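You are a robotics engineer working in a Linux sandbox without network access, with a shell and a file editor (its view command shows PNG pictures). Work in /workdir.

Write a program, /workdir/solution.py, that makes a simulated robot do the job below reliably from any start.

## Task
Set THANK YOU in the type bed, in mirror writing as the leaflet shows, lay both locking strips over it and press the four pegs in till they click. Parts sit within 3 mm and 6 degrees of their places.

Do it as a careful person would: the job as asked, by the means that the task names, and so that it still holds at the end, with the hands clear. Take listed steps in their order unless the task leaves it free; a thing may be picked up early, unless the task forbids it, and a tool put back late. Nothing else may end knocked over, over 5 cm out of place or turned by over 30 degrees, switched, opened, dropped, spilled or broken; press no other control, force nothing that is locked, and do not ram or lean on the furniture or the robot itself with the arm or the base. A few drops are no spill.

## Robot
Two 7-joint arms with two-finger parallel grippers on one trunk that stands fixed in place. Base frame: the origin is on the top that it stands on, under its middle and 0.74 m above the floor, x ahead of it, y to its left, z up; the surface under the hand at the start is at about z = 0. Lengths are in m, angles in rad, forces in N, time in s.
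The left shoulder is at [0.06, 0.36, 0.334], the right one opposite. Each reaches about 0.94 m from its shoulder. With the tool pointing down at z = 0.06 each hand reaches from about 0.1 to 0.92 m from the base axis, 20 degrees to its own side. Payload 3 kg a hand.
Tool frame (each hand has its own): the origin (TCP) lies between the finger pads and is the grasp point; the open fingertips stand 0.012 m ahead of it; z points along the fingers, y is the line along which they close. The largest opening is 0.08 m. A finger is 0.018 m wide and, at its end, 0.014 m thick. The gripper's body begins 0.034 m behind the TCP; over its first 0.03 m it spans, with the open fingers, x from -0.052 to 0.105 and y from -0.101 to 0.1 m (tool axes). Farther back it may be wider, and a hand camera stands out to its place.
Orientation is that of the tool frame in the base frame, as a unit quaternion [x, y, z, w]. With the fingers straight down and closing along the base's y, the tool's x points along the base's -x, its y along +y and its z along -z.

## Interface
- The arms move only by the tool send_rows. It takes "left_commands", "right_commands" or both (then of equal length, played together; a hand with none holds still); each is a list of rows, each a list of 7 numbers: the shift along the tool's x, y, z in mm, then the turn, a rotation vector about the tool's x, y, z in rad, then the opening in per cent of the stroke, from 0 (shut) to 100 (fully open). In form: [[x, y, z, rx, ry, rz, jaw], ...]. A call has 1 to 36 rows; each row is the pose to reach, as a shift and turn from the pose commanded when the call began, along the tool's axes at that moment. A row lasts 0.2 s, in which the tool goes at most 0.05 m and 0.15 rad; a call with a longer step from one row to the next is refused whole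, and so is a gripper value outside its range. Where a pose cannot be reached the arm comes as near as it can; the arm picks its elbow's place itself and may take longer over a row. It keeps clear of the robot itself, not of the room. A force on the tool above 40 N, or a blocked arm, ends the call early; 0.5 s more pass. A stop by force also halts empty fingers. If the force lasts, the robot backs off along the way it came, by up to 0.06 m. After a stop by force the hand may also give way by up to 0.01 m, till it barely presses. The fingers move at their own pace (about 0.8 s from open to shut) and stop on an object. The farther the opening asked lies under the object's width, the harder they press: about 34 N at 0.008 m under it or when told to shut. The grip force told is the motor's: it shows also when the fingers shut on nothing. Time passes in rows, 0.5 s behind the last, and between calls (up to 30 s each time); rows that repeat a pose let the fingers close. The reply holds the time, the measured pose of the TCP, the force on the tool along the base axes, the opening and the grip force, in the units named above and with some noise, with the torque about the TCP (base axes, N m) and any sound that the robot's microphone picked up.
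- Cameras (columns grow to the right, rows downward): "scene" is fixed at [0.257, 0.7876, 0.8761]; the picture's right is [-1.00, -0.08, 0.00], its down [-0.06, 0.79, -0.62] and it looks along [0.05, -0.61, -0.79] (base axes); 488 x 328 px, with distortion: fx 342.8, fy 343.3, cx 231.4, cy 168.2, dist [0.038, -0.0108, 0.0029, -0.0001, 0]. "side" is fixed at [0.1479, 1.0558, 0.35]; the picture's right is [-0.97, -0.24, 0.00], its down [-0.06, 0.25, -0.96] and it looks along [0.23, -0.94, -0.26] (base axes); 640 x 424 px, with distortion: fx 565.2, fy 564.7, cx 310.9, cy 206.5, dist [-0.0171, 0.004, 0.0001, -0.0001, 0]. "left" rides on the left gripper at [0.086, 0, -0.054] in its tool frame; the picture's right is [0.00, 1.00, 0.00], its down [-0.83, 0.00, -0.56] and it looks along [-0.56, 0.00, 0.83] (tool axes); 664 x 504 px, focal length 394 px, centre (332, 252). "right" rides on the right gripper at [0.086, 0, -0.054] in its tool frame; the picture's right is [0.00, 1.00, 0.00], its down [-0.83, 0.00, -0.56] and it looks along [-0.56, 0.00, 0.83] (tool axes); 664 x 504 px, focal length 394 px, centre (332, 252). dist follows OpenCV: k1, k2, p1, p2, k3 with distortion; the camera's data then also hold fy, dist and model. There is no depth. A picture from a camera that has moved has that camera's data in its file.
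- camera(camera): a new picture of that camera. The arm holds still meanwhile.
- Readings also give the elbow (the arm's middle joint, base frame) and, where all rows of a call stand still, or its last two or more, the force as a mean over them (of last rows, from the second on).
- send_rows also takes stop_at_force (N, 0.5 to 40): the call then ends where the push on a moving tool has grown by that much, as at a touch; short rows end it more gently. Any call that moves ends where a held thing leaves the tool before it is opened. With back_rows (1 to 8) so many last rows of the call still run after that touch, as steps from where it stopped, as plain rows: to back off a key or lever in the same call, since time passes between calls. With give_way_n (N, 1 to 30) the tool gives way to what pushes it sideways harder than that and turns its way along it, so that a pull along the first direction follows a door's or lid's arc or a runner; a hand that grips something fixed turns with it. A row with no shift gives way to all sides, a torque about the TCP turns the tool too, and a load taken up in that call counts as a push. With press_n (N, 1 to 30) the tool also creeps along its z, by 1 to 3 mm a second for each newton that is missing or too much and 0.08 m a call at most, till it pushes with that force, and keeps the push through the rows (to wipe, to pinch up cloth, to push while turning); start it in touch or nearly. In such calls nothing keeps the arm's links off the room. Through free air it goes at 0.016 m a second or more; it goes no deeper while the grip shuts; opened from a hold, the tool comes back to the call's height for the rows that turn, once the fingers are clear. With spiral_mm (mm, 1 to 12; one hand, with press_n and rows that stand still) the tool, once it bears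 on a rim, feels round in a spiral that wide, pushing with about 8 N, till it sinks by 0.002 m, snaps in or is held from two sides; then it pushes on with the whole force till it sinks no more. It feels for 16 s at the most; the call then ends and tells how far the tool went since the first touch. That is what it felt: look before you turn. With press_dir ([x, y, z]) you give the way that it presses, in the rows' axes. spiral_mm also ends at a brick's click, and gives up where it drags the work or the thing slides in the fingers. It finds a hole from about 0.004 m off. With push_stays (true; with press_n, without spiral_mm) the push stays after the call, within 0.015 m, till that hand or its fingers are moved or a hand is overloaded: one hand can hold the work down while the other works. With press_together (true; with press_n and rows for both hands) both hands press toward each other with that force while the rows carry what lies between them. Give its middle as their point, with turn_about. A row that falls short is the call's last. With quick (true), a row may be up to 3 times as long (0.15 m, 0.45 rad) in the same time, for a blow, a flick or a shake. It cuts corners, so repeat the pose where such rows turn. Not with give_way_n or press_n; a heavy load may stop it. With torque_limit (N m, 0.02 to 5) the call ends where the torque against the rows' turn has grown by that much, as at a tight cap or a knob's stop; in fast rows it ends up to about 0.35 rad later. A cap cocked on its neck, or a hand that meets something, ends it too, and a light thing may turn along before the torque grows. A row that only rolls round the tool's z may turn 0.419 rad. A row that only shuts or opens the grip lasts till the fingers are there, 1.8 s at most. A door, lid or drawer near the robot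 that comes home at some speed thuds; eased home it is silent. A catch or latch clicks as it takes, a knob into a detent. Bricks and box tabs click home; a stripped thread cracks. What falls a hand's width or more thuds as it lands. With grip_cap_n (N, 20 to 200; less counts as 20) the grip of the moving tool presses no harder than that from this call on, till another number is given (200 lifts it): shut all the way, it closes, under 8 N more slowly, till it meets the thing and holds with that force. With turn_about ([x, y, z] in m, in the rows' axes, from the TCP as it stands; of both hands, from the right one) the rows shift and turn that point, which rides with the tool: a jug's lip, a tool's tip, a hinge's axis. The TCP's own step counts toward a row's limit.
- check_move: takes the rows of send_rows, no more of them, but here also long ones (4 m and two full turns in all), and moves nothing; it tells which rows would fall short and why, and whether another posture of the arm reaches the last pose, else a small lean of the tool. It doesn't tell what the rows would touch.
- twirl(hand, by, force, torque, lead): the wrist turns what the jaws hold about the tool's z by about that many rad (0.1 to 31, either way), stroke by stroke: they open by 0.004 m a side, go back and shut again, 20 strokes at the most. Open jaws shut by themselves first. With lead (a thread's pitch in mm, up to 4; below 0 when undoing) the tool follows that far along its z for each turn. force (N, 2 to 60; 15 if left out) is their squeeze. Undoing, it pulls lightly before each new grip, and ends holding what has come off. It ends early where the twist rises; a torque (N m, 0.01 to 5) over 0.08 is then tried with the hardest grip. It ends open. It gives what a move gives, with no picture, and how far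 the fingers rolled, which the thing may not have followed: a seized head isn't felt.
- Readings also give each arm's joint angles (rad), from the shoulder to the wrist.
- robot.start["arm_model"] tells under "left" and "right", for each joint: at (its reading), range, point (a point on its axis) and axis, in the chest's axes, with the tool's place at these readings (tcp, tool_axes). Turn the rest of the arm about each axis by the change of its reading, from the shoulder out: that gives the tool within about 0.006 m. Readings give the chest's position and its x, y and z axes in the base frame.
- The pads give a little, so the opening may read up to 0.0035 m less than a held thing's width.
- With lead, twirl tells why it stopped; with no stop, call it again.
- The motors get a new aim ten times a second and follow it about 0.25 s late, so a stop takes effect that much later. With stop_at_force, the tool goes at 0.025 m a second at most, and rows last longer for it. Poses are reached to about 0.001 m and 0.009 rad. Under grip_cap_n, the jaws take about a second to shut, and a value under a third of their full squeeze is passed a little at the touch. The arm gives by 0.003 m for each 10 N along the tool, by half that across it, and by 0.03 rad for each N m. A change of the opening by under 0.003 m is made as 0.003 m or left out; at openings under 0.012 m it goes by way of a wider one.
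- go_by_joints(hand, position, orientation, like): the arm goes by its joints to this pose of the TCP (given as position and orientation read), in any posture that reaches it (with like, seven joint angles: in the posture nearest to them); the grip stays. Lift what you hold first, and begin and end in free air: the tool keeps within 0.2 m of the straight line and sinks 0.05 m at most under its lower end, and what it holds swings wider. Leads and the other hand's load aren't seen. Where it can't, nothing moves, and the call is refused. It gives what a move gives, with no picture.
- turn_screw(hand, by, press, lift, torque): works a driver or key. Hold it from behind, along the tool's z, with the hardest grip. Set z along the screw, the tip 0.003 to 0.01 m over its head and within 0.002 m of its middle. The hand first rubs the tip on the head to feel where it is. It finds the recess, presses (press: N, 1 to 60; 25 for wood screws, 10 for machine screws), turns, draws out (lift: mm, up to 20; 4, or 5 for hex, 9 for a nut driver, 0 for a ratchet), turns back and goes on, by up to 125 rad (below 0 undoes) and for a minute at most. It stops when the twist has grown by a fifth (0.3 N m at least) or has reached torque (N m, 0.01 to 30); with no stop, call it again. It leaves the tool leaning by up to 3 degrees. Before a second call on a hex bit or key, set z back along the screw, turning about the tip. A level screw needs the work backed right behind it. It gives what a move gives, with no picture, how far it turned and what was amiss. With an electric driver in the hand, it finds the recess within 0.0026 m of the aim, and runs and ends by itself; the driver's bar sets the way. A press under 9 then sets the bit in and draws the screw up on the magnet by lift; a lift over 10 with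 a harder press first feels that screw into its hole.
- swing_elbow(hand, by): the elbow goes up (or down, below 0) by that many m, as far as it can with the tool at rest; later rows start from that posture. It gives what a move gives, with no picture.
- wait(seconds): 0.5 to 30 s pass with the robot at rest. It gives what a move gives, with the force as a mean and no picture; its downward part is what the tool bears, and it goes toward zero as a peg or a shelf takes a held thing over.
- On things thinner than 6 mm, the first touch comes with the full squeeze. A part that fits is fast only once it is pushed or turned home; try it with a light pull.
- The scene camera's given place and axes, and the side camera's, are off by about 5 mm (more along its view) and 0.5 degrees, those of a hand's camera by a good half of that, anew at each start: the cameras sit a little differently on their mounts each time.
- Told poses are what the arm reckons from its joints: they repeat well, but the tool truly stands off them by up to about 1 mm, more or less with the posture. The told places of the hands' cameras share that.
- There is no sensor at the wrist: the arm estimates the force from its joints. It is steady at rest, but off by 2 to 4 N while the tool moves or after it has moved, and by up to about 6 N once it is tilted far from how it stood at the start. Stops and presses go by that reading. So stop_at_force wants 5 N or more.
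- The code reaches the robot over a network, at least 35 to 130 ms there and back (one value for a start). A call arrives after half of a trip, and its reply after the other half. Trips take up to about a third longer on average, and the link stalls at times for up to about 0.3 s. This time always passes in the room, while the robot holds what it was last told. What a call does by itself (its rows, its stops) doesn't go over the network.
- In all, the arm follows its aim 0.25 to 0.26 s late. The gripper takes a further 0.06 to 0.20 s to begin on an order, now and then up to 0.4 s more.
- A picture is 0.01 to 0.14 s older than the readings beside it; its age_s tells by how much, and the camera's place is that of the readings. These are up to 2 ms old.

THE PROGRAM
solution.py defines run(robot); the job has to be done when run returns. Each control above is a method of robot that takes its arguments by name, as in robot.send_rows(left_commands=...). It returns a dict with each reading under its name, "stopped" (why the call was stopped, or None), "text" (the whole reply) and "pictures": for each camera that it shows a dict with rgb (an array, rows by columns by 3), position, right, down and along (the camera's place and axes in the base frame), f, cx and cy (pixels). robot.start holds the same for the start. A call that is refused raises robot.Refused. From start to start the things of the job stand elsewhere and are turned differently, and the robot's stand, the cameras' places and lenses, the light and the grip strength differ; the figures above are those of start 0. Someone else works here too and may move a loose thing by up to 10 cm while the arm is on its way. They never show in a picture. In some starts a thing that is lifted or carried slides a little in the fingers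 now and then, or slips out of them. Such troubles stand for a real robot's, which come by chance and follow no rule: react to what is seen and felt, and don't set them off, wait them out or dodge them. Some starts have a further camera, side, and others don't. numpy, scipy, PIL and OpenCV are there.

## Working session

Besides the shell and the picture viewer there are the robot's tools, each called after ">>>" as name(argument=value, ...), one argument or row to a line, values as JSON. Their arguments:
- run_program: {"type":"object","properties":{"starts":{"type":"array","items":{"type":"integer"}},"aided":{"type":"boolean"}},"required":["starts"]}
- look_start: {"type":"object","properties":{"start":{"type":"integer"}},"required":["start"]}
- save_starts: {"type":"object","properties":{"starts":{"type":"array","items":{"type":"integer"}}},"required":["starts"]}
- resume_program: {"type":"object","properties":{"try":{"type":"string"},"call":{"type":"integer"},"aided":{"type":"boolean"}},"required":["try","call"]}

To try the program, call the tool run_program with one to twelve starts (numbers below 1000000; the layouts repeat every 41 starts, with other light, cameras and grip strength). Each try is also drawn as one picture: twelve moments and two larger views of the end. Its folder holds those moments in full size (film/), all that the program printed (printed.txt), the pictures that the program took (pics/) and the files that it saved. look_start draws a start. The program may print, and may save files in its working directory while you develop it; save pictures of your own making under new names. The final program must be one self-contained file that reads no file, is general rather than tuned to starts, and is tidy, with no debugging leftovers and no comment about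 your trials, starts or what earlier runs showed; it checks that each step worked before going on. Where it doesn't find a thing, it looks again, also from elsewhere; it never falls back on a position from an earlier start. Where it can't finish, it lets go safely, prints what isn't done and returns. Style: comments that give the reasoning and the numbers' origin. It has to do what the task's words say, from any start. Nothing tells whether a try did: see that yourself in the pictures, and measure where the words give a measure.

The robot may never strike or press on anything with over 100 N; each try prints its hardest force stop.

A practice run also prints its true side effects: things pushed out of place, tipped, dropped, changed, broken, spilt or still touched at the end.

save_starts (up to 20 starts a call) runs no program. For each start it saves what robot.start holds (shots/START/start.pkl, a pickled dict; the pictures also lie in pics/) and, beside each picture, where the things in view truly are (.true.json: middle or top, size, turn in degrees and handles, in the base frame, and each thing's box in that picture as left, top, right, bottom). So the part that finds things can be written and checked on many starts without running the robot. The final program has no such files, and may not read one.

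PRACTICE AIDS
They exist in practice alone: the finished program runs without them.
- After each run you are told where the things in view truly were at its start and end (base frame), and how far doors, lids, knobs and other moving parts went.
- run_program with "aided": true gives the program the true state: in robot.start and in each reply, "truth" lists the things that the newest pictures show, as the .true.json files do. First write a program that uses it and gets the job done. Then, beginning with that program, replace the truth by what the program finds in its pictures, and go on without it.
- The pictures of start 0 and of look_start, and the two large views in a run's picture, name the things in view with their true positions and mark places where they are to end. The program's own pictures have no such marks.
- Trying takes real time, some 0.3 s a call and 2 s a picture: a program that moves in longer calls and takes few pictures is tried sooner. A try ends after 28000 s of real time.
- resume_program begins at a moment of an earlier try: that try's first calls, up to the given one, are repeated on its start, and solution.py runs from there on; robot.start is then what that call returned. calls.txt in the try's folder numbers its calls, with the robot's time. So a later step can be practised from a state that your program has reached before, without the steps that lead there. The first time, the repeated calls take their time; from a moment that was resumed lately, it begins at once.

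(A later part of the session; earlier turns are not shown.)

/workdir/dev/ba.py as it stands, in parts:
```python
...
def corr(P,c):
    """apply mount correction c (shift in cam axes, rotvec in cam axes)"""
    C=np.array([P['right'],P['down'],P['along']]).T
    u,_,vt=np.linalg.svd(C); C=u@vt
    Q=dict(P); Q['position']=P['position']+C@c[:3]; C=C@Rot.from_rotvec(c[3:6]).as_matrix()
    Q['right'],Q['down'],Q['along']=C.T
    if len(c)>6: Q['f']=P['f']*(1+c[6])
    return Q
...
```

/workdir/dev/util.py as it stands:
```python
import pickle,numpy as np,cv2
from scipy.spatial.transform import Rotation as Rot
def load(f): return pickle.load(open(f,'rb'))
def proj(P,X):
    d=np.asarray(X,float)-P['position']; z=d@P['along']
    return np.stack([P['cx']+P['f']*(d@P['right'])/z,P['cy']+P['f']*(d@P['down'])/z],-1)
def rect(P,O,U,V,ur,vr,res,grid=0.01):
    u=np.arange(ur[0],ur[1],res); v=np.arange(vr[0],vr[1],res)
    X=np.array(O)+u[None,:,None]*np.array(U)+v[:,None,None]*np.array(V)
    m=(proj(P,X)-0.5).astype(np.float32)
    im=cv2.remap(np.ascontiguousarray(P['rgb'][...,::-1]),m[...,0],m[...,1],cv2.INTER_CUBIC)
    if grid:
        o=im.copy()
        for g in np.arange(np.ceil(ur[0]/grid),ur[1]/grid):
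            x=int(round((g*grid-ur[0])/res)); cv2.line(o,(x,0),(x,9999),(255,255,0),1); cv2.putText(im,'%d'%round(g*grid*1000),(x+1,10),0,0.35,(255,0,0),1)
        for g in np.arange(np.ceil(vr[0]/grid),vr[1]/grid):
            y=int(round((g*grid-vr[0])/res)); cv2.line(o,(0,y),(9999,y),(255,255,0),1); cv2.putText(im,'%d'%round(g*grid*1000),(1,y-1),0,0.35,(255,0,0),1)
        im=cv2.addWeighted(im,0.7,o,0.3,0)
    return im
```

View /workdir/pics/a.png

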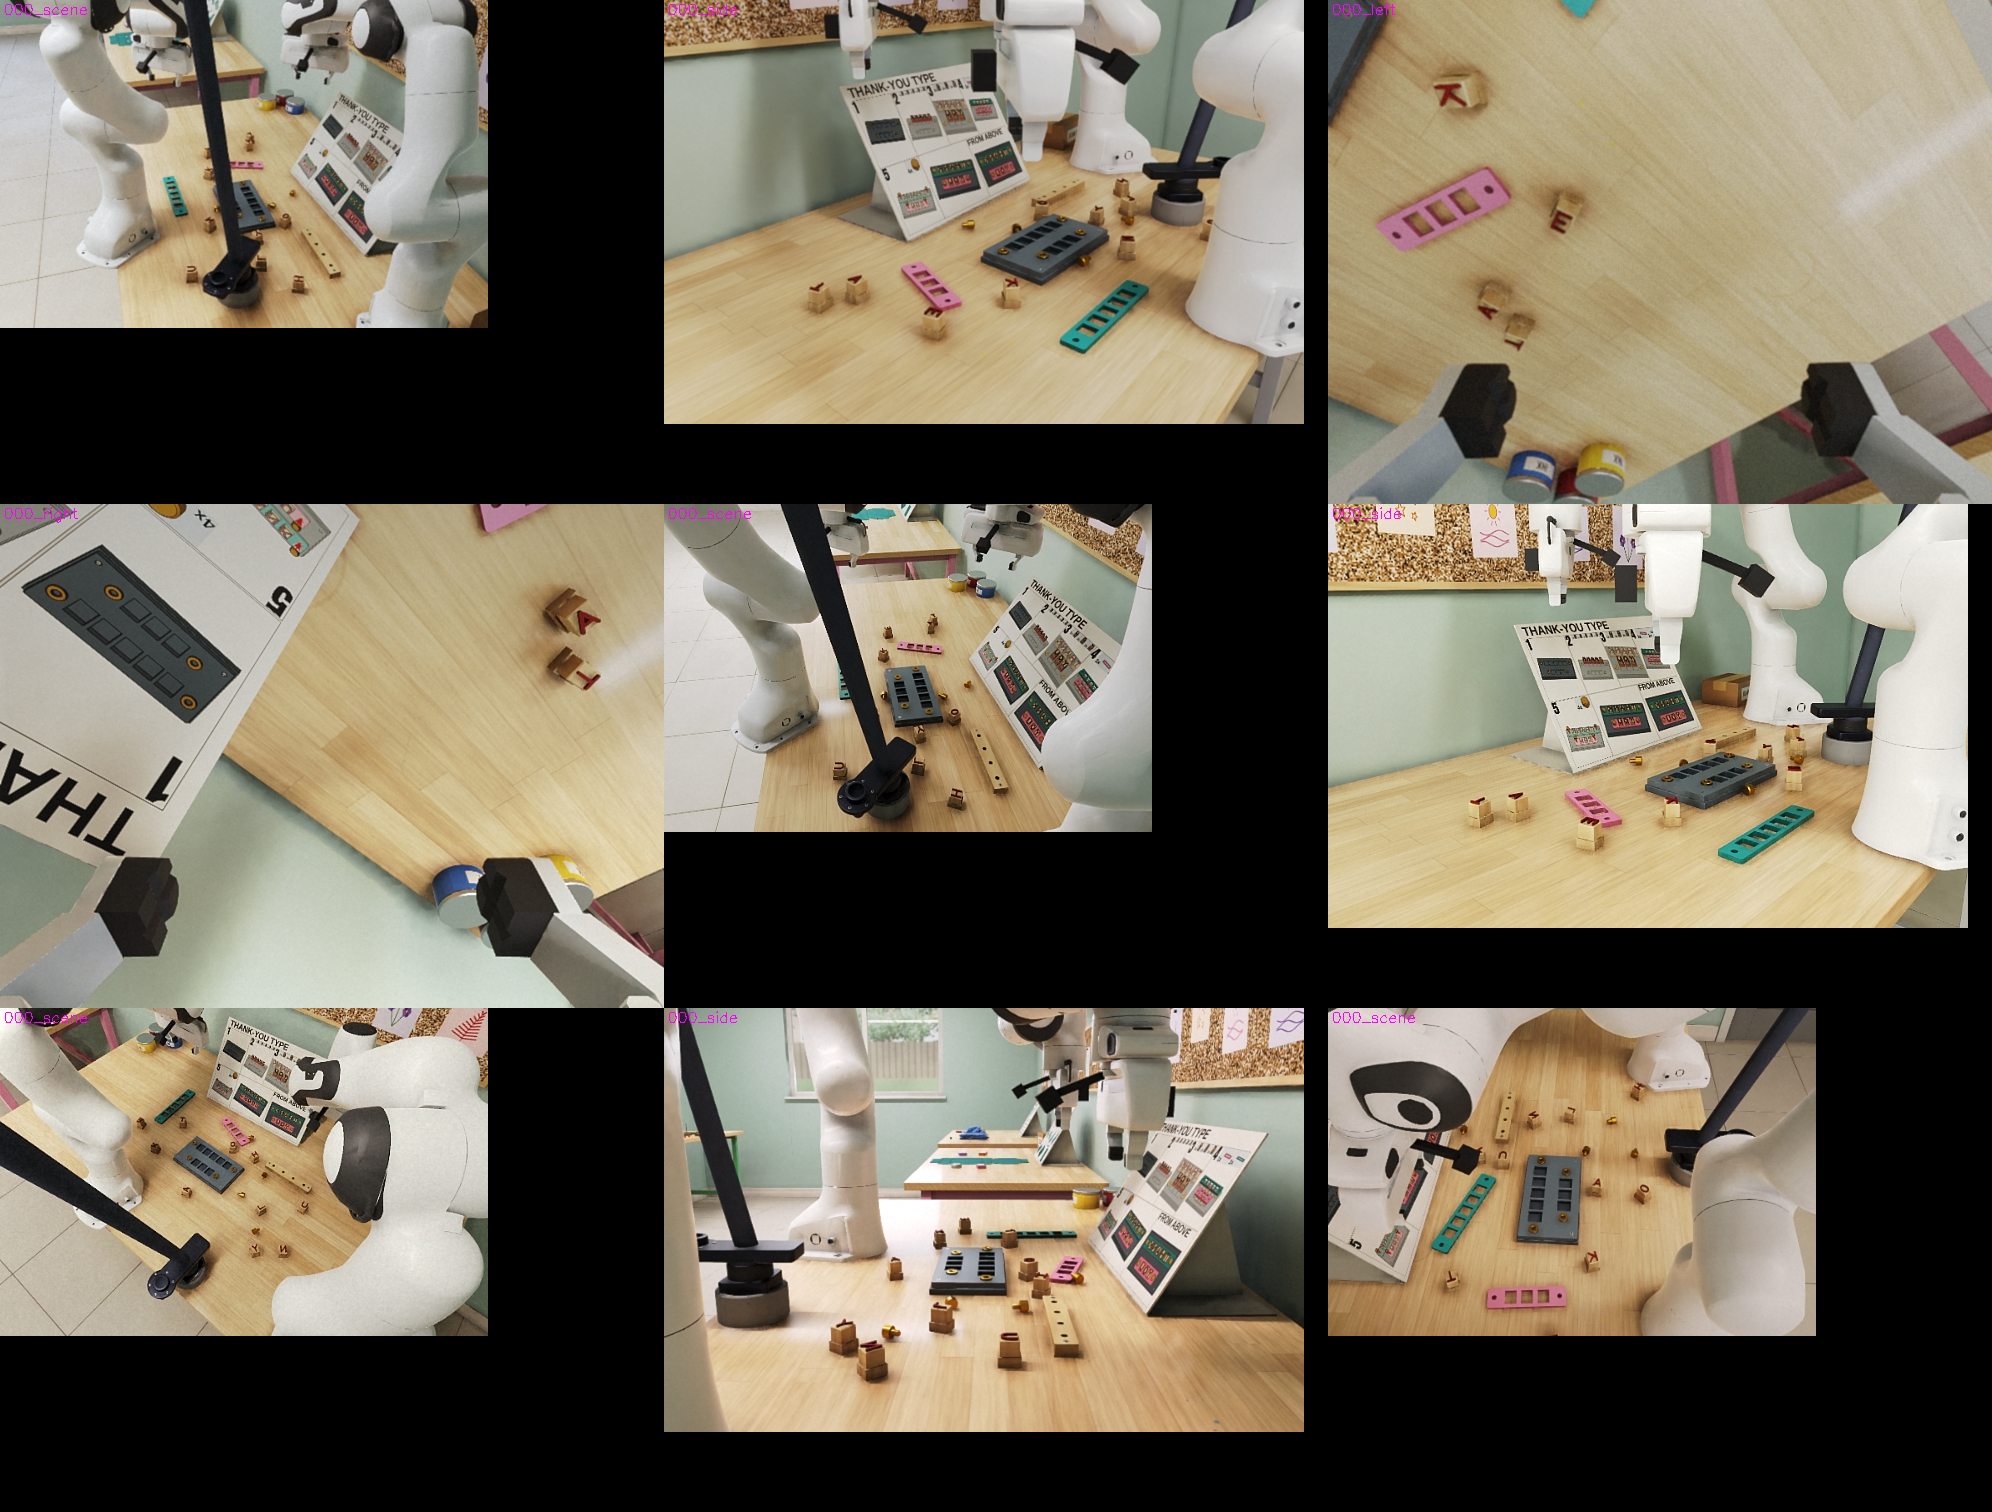

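```bash
cd /workdir; cat > dev/m2.py <<'E'
from ba import *
def projd(P,X):
    d=np.asarray(X,float)-P['position']; z=d@P['along']; x=d@P['right']/z; y=d@P['down']/z
    k=P.get('dist',np.zeros(5)); r=x*x+y*y; s=1+k[0]*r+k[1]*r*r
    return np.stack([P['cx']+P['f']*(x*s+2*k[2]*x*y+k[3]*(r+2*x*x)),P['cy']+P.get('fy',P['f'])*(y*s+k[2]*(r+2*y*y)+2*k[3]*x*y)],-1)
import util; util.proj=projd
P=load('shots/36/start.pkl')['pictures']['side']; print(P['position'])
a=rect(P,[0,0,0],[1,0,0],[0,0,-1],(-0.15,0.15),(-0.42,0.03),0.0006,0.02)
b=rect(P,[0,-0.01,0],[1,0,0],[0,0,-1],(0.5,0.85),(-0.42,0.03),0.0006,0.02)
c=rect(P,[0,0.36,0],[1,0,0],[0,0,-1],(-0.15,0.2),(-0.42,0.03),0.0006,0.02)
cv2.imwrite('pics/a.png',np.hstack([a,b,c]))
p=np.load('dev/cal7.npy'); c=p[15:]
P=corr(load('runs/007_start0/v020.pkl'),c); Q=corr(load('runs/007_start0/v021.pkl'),c)
a=[rect(X,[0.40,-0.11,0.02],[0,-1,0],[-1,0,0],(-0.11,0.11),(-0.04,0.05),0.00025,0.005) for X in(P,Q)]
P=load('runs/007_start0/v029.pkl')
b=rect(P,[0,0,0.0],[0,-1,0],[-1,0,0],(-0.38,0.38),(-0.2,0.15),0.00043,0.02)
a=np.hstack(a); cv2.imwrite('pics/b.png',np.vstack([a,b[:,:a.shape[1]]]))
E
python3 dev/m2.py; grep -l leaflet shots/36/pics/*.true.json; python3 -c "
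import json;print([t for t in json.load(open('/workdir/shots/36/pics/000_side.true.json'))['things'] if 'l' in t['name'] and 'lock' not in t['name']])"
```

```text
[ 0.3483 -0.7665  0.3171]
[]
```

View /workdir/pics/a.png

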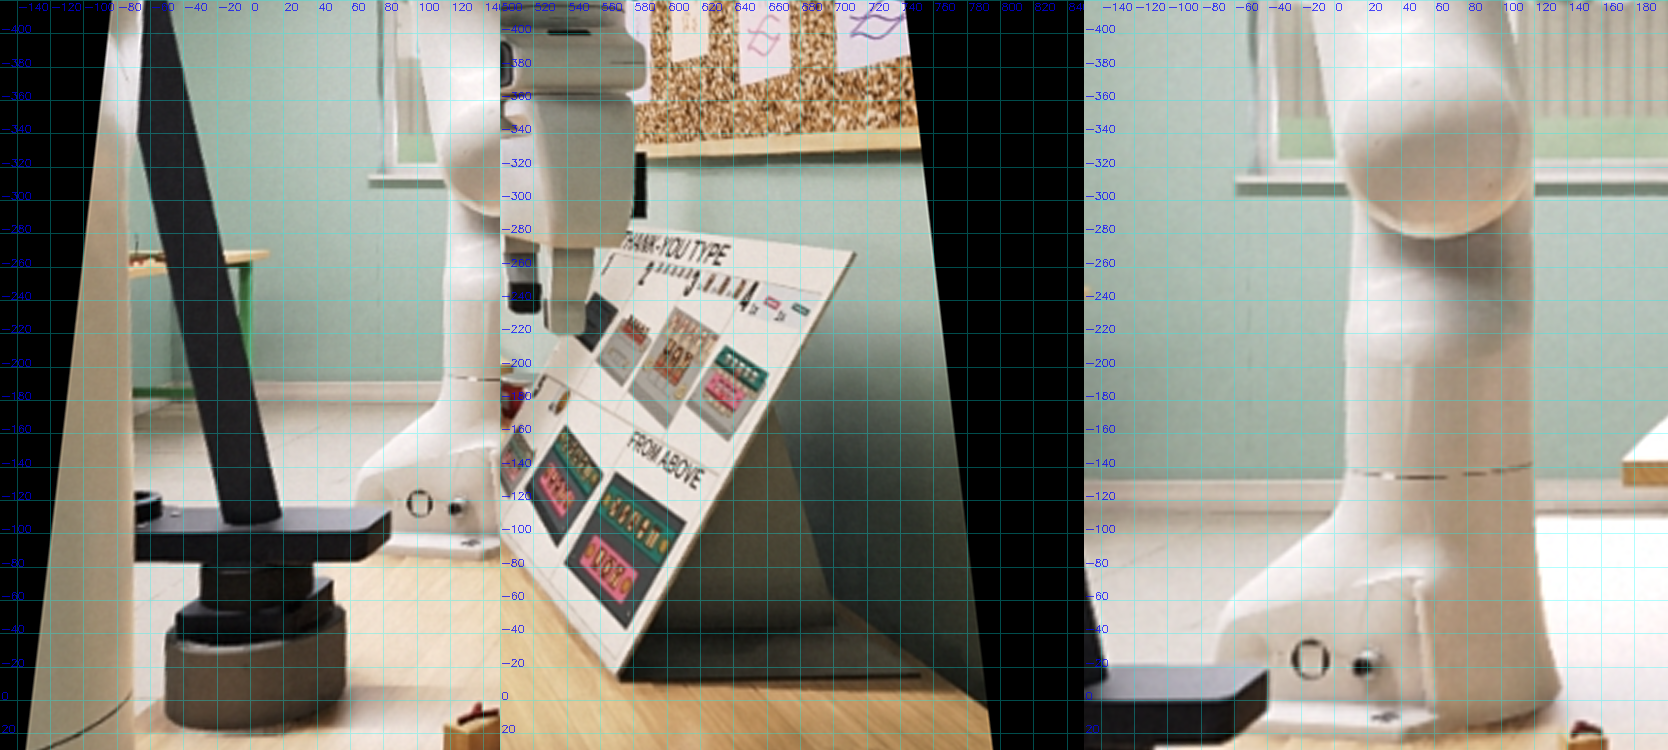

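View /workdir/pics/b.png

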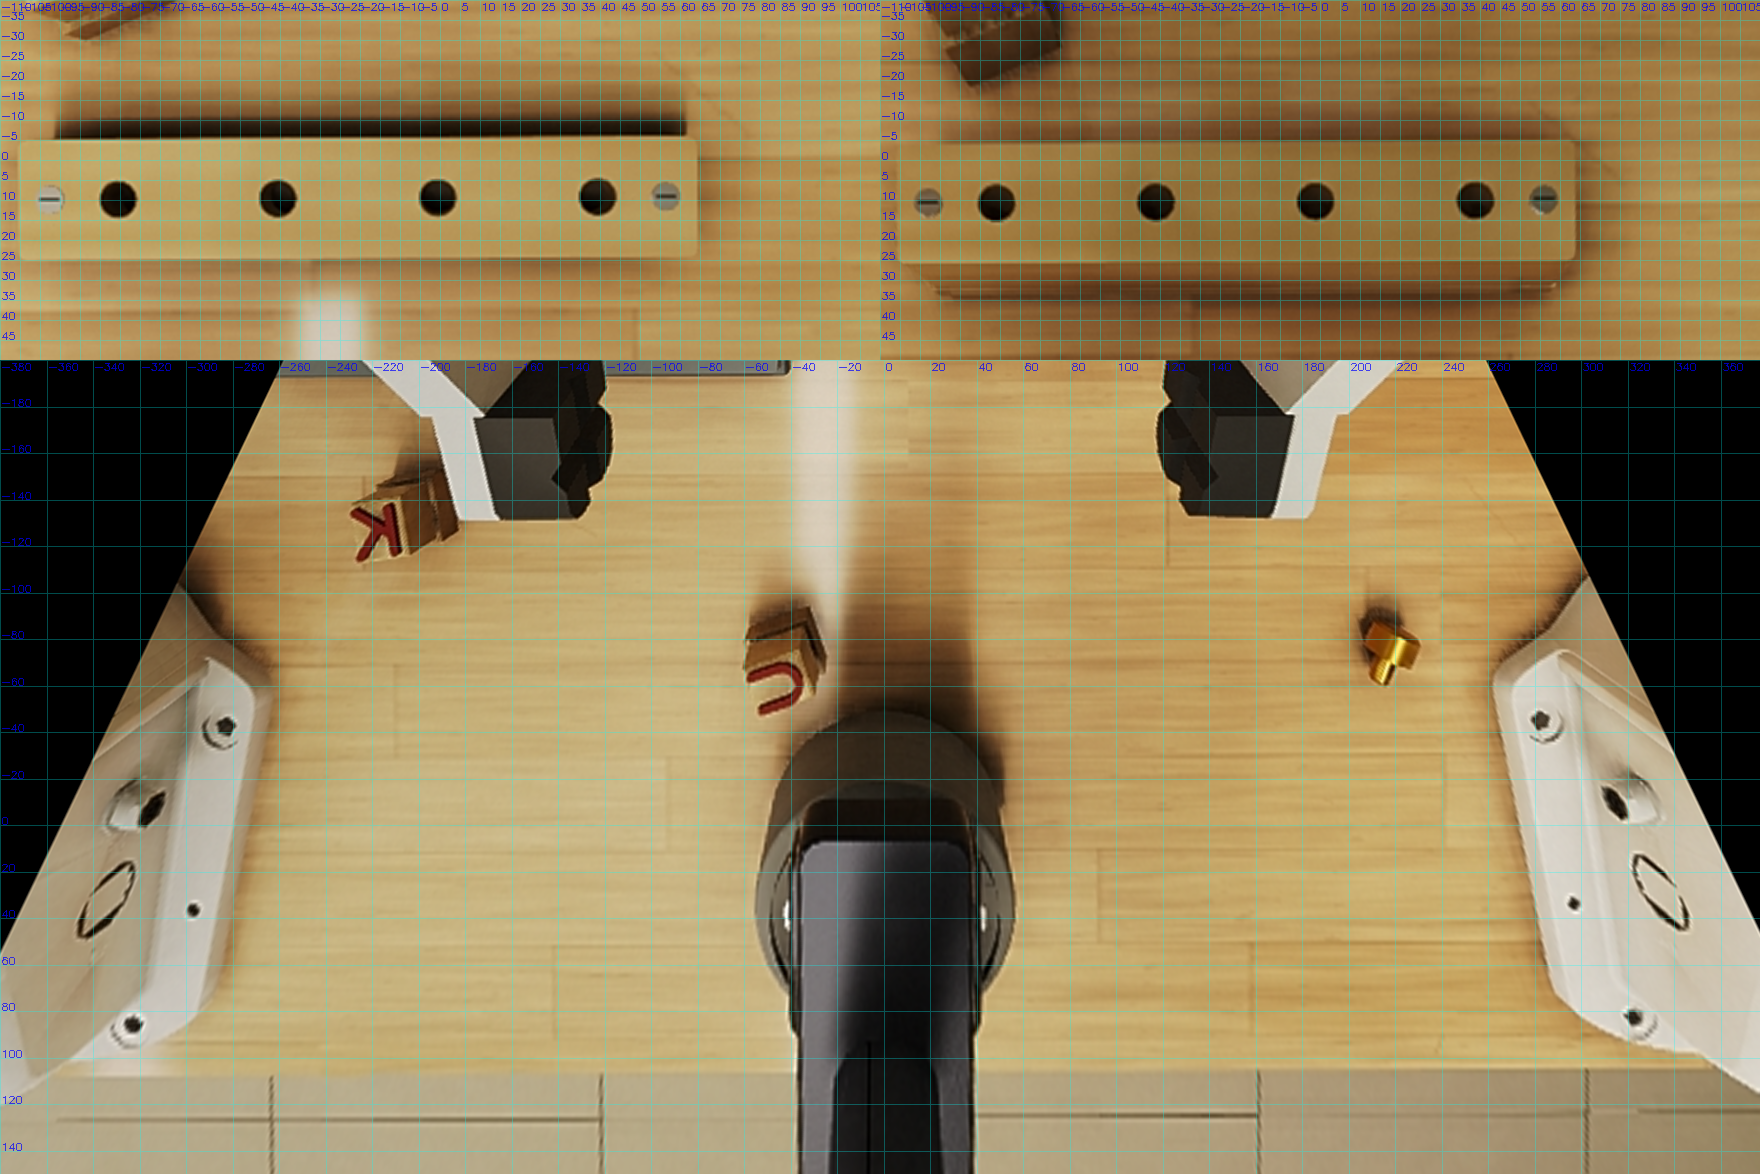

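```bash
cd /workdir; cat > dev/elb.py <<'E'
import sys,re,pickle,numpy as np
from scipy.spatial.transform import Rotation as Rot
S=pickle.load(open('shots/0/start.pkl','rb'))
class Arm:
    def __init__(s,h):
        m=S['arm_model'][h]; s.at=np.array(m['at']); s.rng=np.array(m['range']); ch=np.array(S['chest position'])
        s.pt=np.array(m['point'])+ch; s.ax=np.array(m['axis']); s.ax/=np.linalg.norm(s.ax,axis=1)[:,None]
        s.p=np.array(m['tcp'])+ch; s.R=np.array(m['tool_axes']).T
    def fk(s,q):
        R=np.eye(3); t=np.zeros(3); A=[];P=[]
        Rs=Rot.from_rotvec(s.ax*(q-s.at)[:,None]).as_matrix()
        for i in range(7):
            A.append(R@s.ax[i]); P.append(R@s.pt[i]+t); t=t+R@(s.pt[i]-Rs[i]@s.pt[i]); R=R@Rs[i]
        p=R@s.p+t; A=np.array(A); P=np.array(P)
        return p,R@s.R,np.vstack([np.cross(A,p-P).T,A.T])
def moves(run):
    out=[]
    class Rb:
        start=S
    src=open(f'runs/{run}/solution.py').read(); ns={}; exec(src,ns)
    B=ns['B']
    def mv(s,h,p,R=None,**k): out.append((h,np.array(p,float),R)); s.last={'text':''}
    B.move=mv; B.pic=lambda s,c:None; ns['print']=lambda *a:None
    ns['run'](Rb())
    Q=[np.array(eval(m)) for m in re.findall(r' q (\[.*?\])',open(f'runs/{run}/printed.txt').read())]
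    return list(zip(out,Q))
for run in ['005_start0','007_start0']:
    A={h:Arm(h) for h in('left','right')}; cur={h:A[h].at for h in A}
    for (h,p,R),qt in moves(run):
        a=A[h]; q=cur[h].copy(); p0,R0,_=a.fk(q); rv=Rot.from_matrix(R0.T@R).as_rotvec()
        for k in np.linspace(0,1,40)[1:]:
            for it in range(2):
                pp,RR,J=a.fk(q); e=np.r_[p0+(p-p0)*k-pp,Rot.from_matrix(R0@Rot.from_rotvec(rv*k).as_matrix()@RR.T).as_rotvec()]
                q=q+J.T@np.linalg.solve(J@J.T+1e-5*np.eye(6),e)
        print(h,'true',qt,'dls',q.round(2),'dq3 %.2f  (moved %.2f)'%(qt[2]-q[2],qt[2]-cur[h][2]),'fkerr %.1f'%(1000*np.linalg.norm(a.fk(qt)[0]-p)))
        cur[h]=qt
E
python3 dev/elb.py
```

```text
left true [ 0.18  -0.799  0.159  2.719  0.12   1.218  0.25 ] dls [ 0.18 -0.8   0.16  2.72  0.12  1.22  0.25] dq3 0.00  (moved 0.08) fkerr 0.6
left true [ 0.108 -0.597  0.209  2.787  0.054  0.654  0.26 ] dls [ 0.11 -0.6   0.21  2.79  0.05  0.65  0.26] dq3 -0.00  (moved 0.05) fkerr 0.7
left true [ 0.075  0.222  0.365  2.342 -0.255  0.513  0.646] dls [ 0.08  0.22  0.35  2.34 -0.24  0.51  0.63] dq3 0.01  (moved 0.16) fkerr 0.6
left true [-0.11   0.113  0.305  2.491 -0.119  0.45   0.298] dls [-0.12  0.11  0.31  2.49 -0.13  0.45  0.3 ] dq3 -0.01  (moved -0.06) fkerr 1.0
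left true [ 0.098 -0.291  0.428  2.396  0.379  1.566  0.365] dls [ 0.09 -0.29  0.44  2.4   0.38  1.57  0.36] dq3 -0.01  (moved 0.12) fkerr 1.1
left true [0.112 0.099 0.468 2.55  0.319 1.037 0.349] dls [0.1  0.1  0.48 2.55 0.32 1.04 0.35] dq3 -0.01  (moved 0.04) fkerr 0.8
left true [ 0.342 -0.365  0.749  3.032  0.59   0.449  0.518] dls [ 0.37 -0.35  0.71  3.03  0.56  0.44  0.53] dq3 0.04  (moved 0.28) fkerr 0.7
left true [-0.155 -0.162  0.693  2.986  0.363  0.3    0.185] dls [-0.05 -0.15  0.57  2.99  0.28  0.29  0.24] dq3 0.13  (moved -0.06) fkerr 0.6
left true [-0.232  0.113  0.787  2.704 -0.229  0.367  0.768] dls [-0.21  0.11  0.77  2.7  -0.22  0.37  0.76] dq3 0.02  (moved 0.09) fkerr 0.6
left true [ 0.218  0.403  0.737  2.279 -0.478  0.613  1.319] dls [ 0.23  0.4   0.73  2.28 -0.47  0.61  1.31] dq3 0.01  (moved -0.05) fkerr 1.0
right true [-0.087 -0.415 -0.136  2.585 -0.066  0.97  -0.176] dls [-0.09 -0.42 -0.14  2.59 -0.07  0.97 -0.17] dq3 0.00  (moved -0.20) fkerr 0.3
left true [ 0.25  -0.679  0.25   2.77   0.18   1.044  0.356] dls [ 0.25 -0.68  0.25  2.77  0.18  1.04  0.36] dq3 0.00  (moved 0.18) fkerr 0.8
left true [ 0.321 -0.187  0.276  2.4    0.368  1.454  0.435] dls [ 0.32 -0.19  0.28  2.4   0.37  1.45  0.44] dq3 -0.00  (moved 0.03) fkerr 0.7
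left true [0.33  0.075 0.298 2.499 0.361 1.094 0.379] dls [0.33 0.08 0.3  2.5  0.36 1.1  0.38] dq3 0.00  (moved 0.02) fkerr 1.2
left true [ 0.445  0.176  0.398  2.358 -0.037  1.22   0.079] dls [ 0.45  0.18  0.4   2.36 -0.04  1.22  0.08] dq3 0.00  (moved 0.10) fkerr 1.2
left true [ 0.548  0.044  0.517  2.44  -0.316  1.223 -0.311] dls [ 0.55  0.04  0.52  2.44 -0.31  1.22 -0.31] dq3 0.00  (moved 0.12) fkerr 0.3
left true [ 0.574 -0.431  0.272  2.944  0.07   0.689 -0.806] dls [ 0.58 -0.43  0.27  2.94  0.07  0.69 -0.8 ] dq3 0.01  (moved -0.24) fkerr 0.8
left true [ 0.557 -0.387  0.414  3.025  0.325  0.497 -0.143] dls [ 0.56 -0.39  0.42  3.03  0.33  0.5  -0.15] dq3 -0.00  (moved 0.14) fkerr 0.2
left true [ 0.443 -0.347  0.583  2.943  0.449  0.564  0.609] dls [ 0.44 -0.34  0.59  2.94  0.44  0.56  0.61] dq3 -0.01  (moved 0.17) fkerr 0.8
left true [ 0.375 -0.394  0.564  2.868  0.641  0.716  1.093] dls [ 0.37 -0.39  0.56  2.87  0.65  0.71  1.08] dq3 0.00  (moved -0.02) fkerr 0.7
left true [ 0.271 -0.201  0.25   2.744  0.752  0.986  0.658] dls [ 0.27 -0.2   0.26  2.75  0.75  0.98  0.66] dq3 -0.01  (moved -0.31) fkerr 0.5
left true [0.269 0.328 0.246 2.176 0.332 1.468 0.358] dls [0.27 0.33 0.25 2.18 0.34 1.46 0.35] dq3 0.00  (moved -0.00) fkerr 0.6
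left true [ 0.271 -0.323  0.279  2.932  0.178  0.527  0.377] dls [ 0.27 -0.32  0.28  2.93  0.17  0.52  0.38] dq3 -0.00  (moved 0.03) fkerr 1.4
left true [0.133 0.332 0.127 2.363 0.077 1.04  0.138] dls [0.14 0.33 0.13 2.36 0.08 1.04 0.13] dq3 0.00  (moved -0.15) fkerr 0.9
left true [ 0.182 -0.096  0.182  2.939  0.056  0.297  0.236] dls [ 0.18 -0.1   0.18  2.94  0.06  0.3   0.24] dq3 0.00  (moved 0.05) fkerr 0.6
left true [ 0.246 -0.093  0.084  2.936  0.033  0.298 -0.503] dls [ 0.25 -0.09  0.09  2.94  0.03  0.3  -0.49] dq3 -0.00  (moved -0.10) fkerr 1.0
left true [ 0.316 -0.077 -0.007  2.915  0.007  0.307 -1.335] dls [ 0.32 -0.08 -0.01  2.92 -0.    0.3  -1.33] dq3 -0.00  (moved -0.09) fkerr 0.4
left true [0.307 0.29  0.021 2.473 0.213 0.965 0.155] dls [0.32 0.29 0.01 2.48 0.22 0.96 0.15] dq3 0.01  (moved 0.03) fkerr 0.8
left true [ 0.056  0.106 -0.236  2.578 -0.04   1.052 -0.077] dls [ 0.06  0.11 -0.24  2.57 -0.04  1.05 -0.08] dq3 0.01  (moved -0.26) fkerr 1.1
left true [ 0.054 -0.312 -0.222  2.967 -0.489  0.717 -0.545] dls [ 0.06 -0.31 -0.23  2.97 -0.49  0.72 -0.55] dq3 0.01  (moved 0.01) fkerr 1.0
left true [0.372 0.468 0.073 2.11  0.234 1.127 0.286] dls [0.38 0.47 0.07 2.11 0.24 1.13 0.28] dq3 0.01  (moved 0.29) fkerr 0.6
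left true [ 0.539  0.073  0.065  2.702 -0.01   0.365  0.609] dls [ 0.54  0.08  0.06  2.7  -0.01  0.37  0.62] dq3 0.00  (moved -0.01) fkerr 0.8
left true [0.602 0.686 0.204 1.613 0.293 1.304 0.648] dls [0.58 0.69 0.23 1.61 0.28 1.3  0.65] dq3 -0.02  (moved 0.14) fkerr 1.0
left true [ 0.892  0.351  0.093  2.169 -0.054  0.62   1.025] dls [ 0.89  0.35  0.09  2.17 -0.05  0.62  1.02] dq3 0.00  (moved -0.11) fkerr 2.2
left true [ 0.578 -0.314 -0.089  2.936 -0.056  0.52   0.545] dls [ 0.61 -0.31 -0.12  2.94 -0.07  0.52  0.56] dq3 0.03  (moved -0.18) fkerr 0.7
left true [ 0.384  0.412 -0.412  2.251  0.152  1.119 -0.155] dls [ 0.35  0.41 -0.38  2.25  0.14  1.12 -0.14] dq3 -0.04  (moved -0.32) fkerr 1.3
left true [ 0.698  0.707 -0.084  1.679  0.403  1.29   0.401] dls [ 0.71  0.71 -0.1   1.67  0.41  1.3   0.4 ] dq3 0.01  (moved 0.33) fkerr 0.8
left true [ 0.834  0.414 -0.023  2.206  0.508  1.021  0.431] dls [ 0.82  0.42 -0.01  2.2   0.5   1.02  0.43] dq3 -0.01  (moved 0.06) fkerr 0.5
left true [0.929 0.464 0.07  2.129 0.564 0.977 0.576] dls [0.94 0.47 0.06 2.13 0.57 0.98 0.57] dq3 0.01  (moved 0.09) fkerr 1.1
left true [ 0.232 -0.785 -0.415  2.941 -0.356  0.976  0.133] dls [ 0.22 -0.78 -0.4   2.95 -0.34  0.97  0.13] dq3 -0.01  (moved -0.48) fkerr 0.9
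right true [ 0.3   -0.401  0.445  2.683  0.227  0.84   0.56 ] dls [ 0.3  -0.4   0.45  2.68  0.23  0.84  0.56] dq3 -0.00  (moved 0.58) fkerr 1.3
right true [0.22  0.148 0.286 2.658 0.309 0.902 0.251] dls [0.22 0.15 0.29 2.66 0.31 0.9  0.25] dq3 -0.01  (moved -0.16) fkerr 0.8
right true [0.634 0.745 0.527 1.801 0.476 1.168 0.817] dls [0.63 0.75 0.53 1.8  0.48 1.16 0.81] dq3 -0.00  (moved 0.24) fkerr 0.8
right true [ 0.737  0.108  0.353  2.316 -0.058  0.723  1.133] dls [ 0.73  0.11  0.36  2.31 -0.06  0.73  1.13] dq3 -0.00  (moved -0.17) fkerr 0.3
right true [0.52  0.469 0.45  2.283 0.696 1.251 0.48 ] dls [0.52 0.47 0.45 2.28 0.7  1.26 0.48] dq3 0.00  (moved 0.10) fkerr 0.9
right true [ 0.618 -0.056  0.466  2.215  0.033  0.977  1.068] dls [ 0.62 -0.06  0.47  2.22  0.03  0.98  1.07] dq3 0.00  (moved 0.02) fkerr 0.4
right true [0.456 0.229 0.318 2.218 0.674 1.698 0.515] dls [0.46 0.23 0.31 2.22 0.67 1.7  0.51] dq3 0.00  (moved -0.15) fkerr 1.1
```

```bash
cd /workdir; python3 - <<'E'
import sys; sys.path.insert(0,'dev')
from util import *
import glob
def rel(P,rd,h):
    R=Rot.from_quat(rd[h+'_orientation']).as_matrix(); C=np.array([P['right'],P['down'],P['along']]).T
    return (R.T@(P['position']-rd[h+'_position'])*1000).round(2),(R.T@C)[:,2].round(4),(R.T@C)[:,0].round(4)
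for i in [1,2,3,5,8,12,20,25,26,27,28]:
    P=load('runs/007_start0/v%03d.pkl'%i); print(P['cam'],*rel(P,P['read'],P['cam']),P['read'][P['cam']+'_orientation'])
for s in range(6):
    d=load(f'shots/{s}/start.pkl')
    for h in('left','right'): print(s,h,*rel(d['pictures'][h],d,h))
E
ls -la --time-style=full-iso runs/007_start0/ | head -8;  ls -la --time-style=full-iso runs/007_start0/ | tail -3
```

```text
left [ 86.49   0.71 -54.92] [-5.642e-01 -3.000e-04  8.257e-01] [7.e-04 1.e+00 8.e-04] [0.001, 0.956, -0.001, -0.295]
left [ 86.6    0.94 -55.05] [-0.563  -0.0011  0.8265] [-5.e-04  1.e+00  1.e-03] [0.0, 0.956, -0.001, -0.294]
left [ 86.82   0.45 -54.55] [-0.5629  0.0016  0.8265] [ 0.0014  1.     -0.0011] [0.374, 0.879, 0.114, -0.272]
left [ 86.93   0.22 -54.68] [-0.5612  0.0028  0.8277] [ 0.002  1.    -0.002] [0.706, 0.707, 0.035, -0.035]
left [ 8.577e+01  6.000e-02 -5.497e+01] [-5.630e-01  6.000e-04  8.264e-01] [1.3e-03 1.0e+00 3.0e-04] [-0.342, 0.935, -0.033, -0.092]
left [ 86.14   0.3  -54.87] [-0.5631  0.0013  0.8264] [ 1.2e-03  1.0e+00 -7.0e-04] [0.036, 0.999, 0.0, 0.001]
left [ 86.35   0.56 -55.01] [-0.5646  0.0009  0.8254] [2.5e-03 1.0e+00 6.0e-04] [0.0, 0.955, 0.001, -0.296]
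left [ 86.21   0.5  -54.8 ] [-5.632e-01  7.000e-04  8.264e-01] [ 0.0012  1.     -0.    ] [0.0, 0.956, 0.0, -0.293]
right [ 86.66  -0.2  -53.34] [-5.640e-01  1.000e-04  8.258e-01] [3.e-04 1.e+00 1.e-04] [0.0, 0.955, 0.0, -0.296]
right [ 8.641e+01 -7.000e-02 -5.358e+01] [-0.5628 -0.      0.8265] [8.e-04 1.e+00 5.e-04] [0.0, 0.9, -0.001, -0.435]
right [ 86.42  -0.62 -53.46] [-0.5634  0.      0.8261] [5.e-04 1.e+00 3.e-04] [0.0, 0.854, 0.001, -0.521]
0 left [ 85.8   0.5 -55. ] [-5.630e-01  7.000e-04  8.265e-01] [ 5.e-04  1.e+00 -4.e-04]
0 right [ 86.9  -0.3 -54.3] [-5.633e-01  7.000e-04  8.263e-01] [0.0011 1.     0.    ]
1 left [ 86.1  -0.4 -54.7] [-0.5621  0.0014  0.8271] [ 0.001  1.    -0.001]
1 right [ 85.4  -0.3 -54.2] [-0.5628  0.0014  0.8266] [ 9.0e-04  1.0e+00 -1.1e-03]
2 left [ 8.551e+01  3.000e-02 -5.503e+01] [-5.638e-01 -1.000e-04  8.260e-01] [4.e-04 1.e+00 5.e-04]
2 right [ 87.1   0.5 -54.1] [-5.635e-01  1.000e-04  8.262e-01] [-1.e-04  1.e+00 -2.e-04]
3 left [ 86.79  -0.5  -55.07] [-5.613e-01 -6.000e-04  8.276e-01] [-2.e-04  1.e+00  6.e-04]
3 right [ 85.2    0.13 -53.8 ] [-5.623e-01 -7.000e-04  8.269e-01] [7.0e-04 1.0e+00 1.3e-03]
4 left [ 86.11   0.7  -55.13] [-0.563  -0.0011  0.8266] [-6.e-04  1.e+00  1.e-03]
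4 right [ 87.   -0.8 -54.2] [-5.625e-01 -5.000e-04  8.268e-01] [-4.e-04  1.e+00  4.e-04]
5 left [ 86.01  -0.3  -54.83] [-5.626e-01 -4.000e-04  8.268e-01] [6.e-04 1.e+00 9.e-04]
5 right [ 86.3   0.6 -54.5] [-5.618e-01 -5.000e-04  8.273e-01] [6.0e-04 1.0e+00 1.1e-03]
total 30236
drwxr-xr-x 4 agent agent    4096 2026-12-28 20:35:39.206763403 +0000 .
drwxr-xr-x 6 agent agent    4096 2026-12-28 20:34:24.154759815 +0000 ..
-rw-r--r-- 1 agent agent    1216 1970-01-01 00:00:00.000000000 +0000 calls.txt
drwxr-xr-x 2 agent agent    4096 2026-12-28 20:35:39.198763402 +0000 film
-rw-r--r-- 1 agent agent 1588124 1970-01-01 00:00:00.000000000 +0000 film.png
drwxr-xr-x 2 agent agent    4096 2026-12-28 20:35:33.644379574 +0000 pics
-rw-r--r-- 1 agent agent    5415 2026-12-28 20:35:33.172070650 +0000 printed.txt
-rw-r--r-- 1 agent agent 1007658 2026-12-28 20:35:26.338065346 +0000 v027.pkl
-rw-r--r-- 1 agent agent 1007658 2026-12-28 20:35:29.960061834 +0000 v028.pkl
-rw-r--r-- 1 agent agent 1007658 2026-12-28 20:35:33.656173911 +0000 v029.pkl
```

```bash
cd /workdir; cat > dev/t1.py <<'E'
exec(open('dev/elb.py').read().split("for run in")[0])
sys.path.insert(0,'dev'); from util import *
M=moves('007_start0'); k=0
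for i in range(1,30):
    P=load('runs/007_start0/v%03d.pkl'%i); h=P['cam']; rd=P['read']
    while not(M[k][0][0]==h and np.allclose(M[k][1],rd[h+'_joint angles'])): k+=1
    _,p,R=M[k][0]
    C=np.array([P['right'],P['down'],P['along']]).T
    Ct=np.array([[0,1,0],[-0.8263,0,-0.5633],[-0.5633,0,0.8263]]).T
    Rc=C@Ct.T; pc=P['position']-Rc@[0.0862,0,-0.0544]
    Rr=Rot.from_quat(rd[h+'_orientation']).as_matrix()
    print(h[0],'cam-cmd',((pc-p)*1000).round(1),(Rot.from_matrix(Rc@R.T).as_rotvec()*1000).round(1),' read-cmd',((rd[h+'_position']-p)*1000).round(1),(Rot.from_matrix(Rr@R.T).as_rotvec()*1000).round(1),' cam-read',((pc-rd[h+'_position'])*1000).round(1))
E
python3 dev/t1.py
```

```text
l cam-cmd [0.  0.7 1.1] [-2.8 -0.5 -0.3]  read-cmd [-0.2  0.   0.4] [-2.5  0.6 -1.3]  cam-read [0.2 0.7 0.6]
l cam-cmd [-0.4  0.5  0.8] [-3.  -1.   0.7]  read-cmd [-0.4 -0.3  0. ] [-1.9 -1.3  0.6]  cam-read [0.  0.8 0.7]
l cam-cmd [0.4 0.4 0.9] [-0.   1.9 -3.1]  read-cmd [ 0.3 -0.4  0.4] [-1.5  2.8 -3.6]  cam-read [0.1 0.8 0.5]
l cam-cmd [0.6 0.7 0.2] [ 3.8  0.  -1.9]  read-cmd [-0.  -0.  -0.1] [ 2.5  0.8 -3.5]  cam-read [0.7 0.7 0.3]
l cam-cmd [0.  0.9 0.9] [ 1.6 -2.3  2.4]  read-cmd [-0.5  0.1  0.7] [-1.  -0.1  0.6]  cam-read [0.5 0.9 0.1]
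l cam-cmd [0.6 0.4 0.4] [1.6 0.1 2.6]  read-cmd [ 0.2 -0.1  0.1] [0.  0.  3.3]  cam-read [0.4 0.5 0.3]
l cam-cmd [-0.1  0.9  1. ] [-3.4  1.4  2.2]  read-cmd [-0.5  0.2  0.4] [-3.9  2.   2.1]  cam-read [0.4 0.7 0.6]
l cam-cmd [0.2 0.2 0.4] [ 3.6 -2.3  2.5]  read-cmd [-0.1 -0.2 -0. ] [ 3.7 -2.5  1.2]  cam-read [0.3 0.5 0.5]
l cam-cmd [0.3 0.3 0.8] [-1.7  2.   2.1]  read-cmd [-0.  -0.   0.2] [-2.6  2.1  1.3]  cam-read [0.3 0.4 0.6]
l cam-cmd [0.1 0.8 0.9] [5.7 0.3 0.8]  read-cmd [0.3 0.  0.2] [4.5 0.5 0.1]  cam-read [-0.2  0.8  0.7]
l cam-cmd [0.6 0.8 0.2] [ 2.8 -1.7  0.1]  read-cmd [ 0.1  0.2 -0.1] [ 2.9 -0.8 -2.1]  cam-read [0.5 0.5 0.3]
l cam-cmd [0.2 0.5 0.7] [ 0.7 -1.8 -0.8]  read-cmd [0.1 0.  0.2] [-0.1 -2.  -2. ]  cam-read [0.1 0.4 0.4]
l cam-cmd [0.5 0.8 0.3] [-0.8  0.7 -0.3]  read-cmd [ 0.   0.4 -0.2] [-1.8  0.8 -1.1]  cam-read [0.5 0.4 0.5]
l cam-cmd [0.6 0.5 0.3] [-0.2  2.1  4.1]  read-cmd [ 0.  -0.1 -0.2] [-1.3  4.3  1.3]  cam-read [0.6 0.7 0.4]
l cam-cmd [0.3 1.2 0.5] [3.2 3.4 0.5]  read-cmd [ 0.2  0.7 -0.2] [ 1.9  3.1 -0.6]  cam-read [0.1 0.5 0.7]
l cam-cmd [-0.4  0.7  1.1] [ 0.8 -4.1  1.1]  read-cmd [-0.8  0.2  0.7] [-0.3 -5.1 -0.3]  cam-read [0.4 0.6 0.4]
l cam-cmd [0.6 0.5 0.7] [ 3.7 -2.2 -0.7]  read-cmd [ 0.4 -0.3  0.3] [ 2.6 -2.3 -2.9]  cam-read [0.2 0.8 0.4]
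l cam-cmd [0.3 0.6 0. ] [3.1 0.4 2.3]  read-cmd [ 0.4  0.1 -0.5] [2.5 0.6 1.3]  cam-read [-0.1  0.5  0.5]
l cam-cmd [-0.4  1.   0.8] [-1.3 -0.5 -3.8]  read-cmd [-0.7  0.4  0.3] [-2. -2. -6.]  cam-read [0.2 0.6 0.5]
l cam-cmd [-0.3  0.7  1.1] [2.8 1.5 1.8]  read-cmd [-0.7  0.   0.4] [ 1.9  3.1 -0.6]  cam-read [0.4 0.7 0.6]
l cam-cmd [-0.1  0.4  0.9] [-2.8 -1.3  4.2]  read-cmd [-0.5 -0.5  0.4] [-4. -2.  4.]  cam-read [0.5 0.9 0.4]
l cam-cmd [-0.6  1.   0.2] [-0.7 -1.2  1.8]  read-cmd [-0.6  0.6 -0.2] [-1.9  0.6  0.6]  cam-read [0.  0.4 0.4]
l cam-cmd [-0.7  0.6  0.8] [ 0.1 -2.8  1.1]  read-cmd [-0.8 -0.2  0.2] [ 0.  -3.2  0. ]  cam-read [0.2 0.8 0.5]
l cam-cmd [0. 1. 1.] [-0.  -3.6  1.6]  read-cmd [-0.3  0.   0.4] [ 0.  -3.2  0. ]  cam-read [0.3 1.  0.6]
l cam-cmd [-0.2  0.8  0.7] [ 0.7 -3.1  1. ]  read-cmd [-0.4  0.2  0.3] [ 0.  -3.2  0. ]  cam-read [0.2 0.6 0.3]
r cam-cmd [-0.8 -0.9 -0. ] [0.1 2.2 0.3]  read-cmd [ 0.1 -0.7  0.5] [0.  3.1 0. ]  cam-read [-0.9 -0.2 -0.6]
r cam-cmd [-1.4 -0.3  0.2] [-1.5  0.9  1.8]  read-cmd [-0.5 -0.3  0.6] [-1.8  0.5  0.9]  cam-read [-0.8 -0.  -0.3]
r cam-cmd [-1.2 -0.8  0. ] [ 2.  -4.6 -0.6]  read-cmd [-0.3 -0.2  0.3] [ 1.7 -4.4 -1. ]  cam-read [-0.9 -0.6 -0.2]
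r cam-cmd [-0.6 -0.   0.7] [-0.3  2.   0.4]  read-cmd [0.3 0.  0.6] [0.  2.6 0. ]  cam-read [-0.9 -0.   0.1]
```

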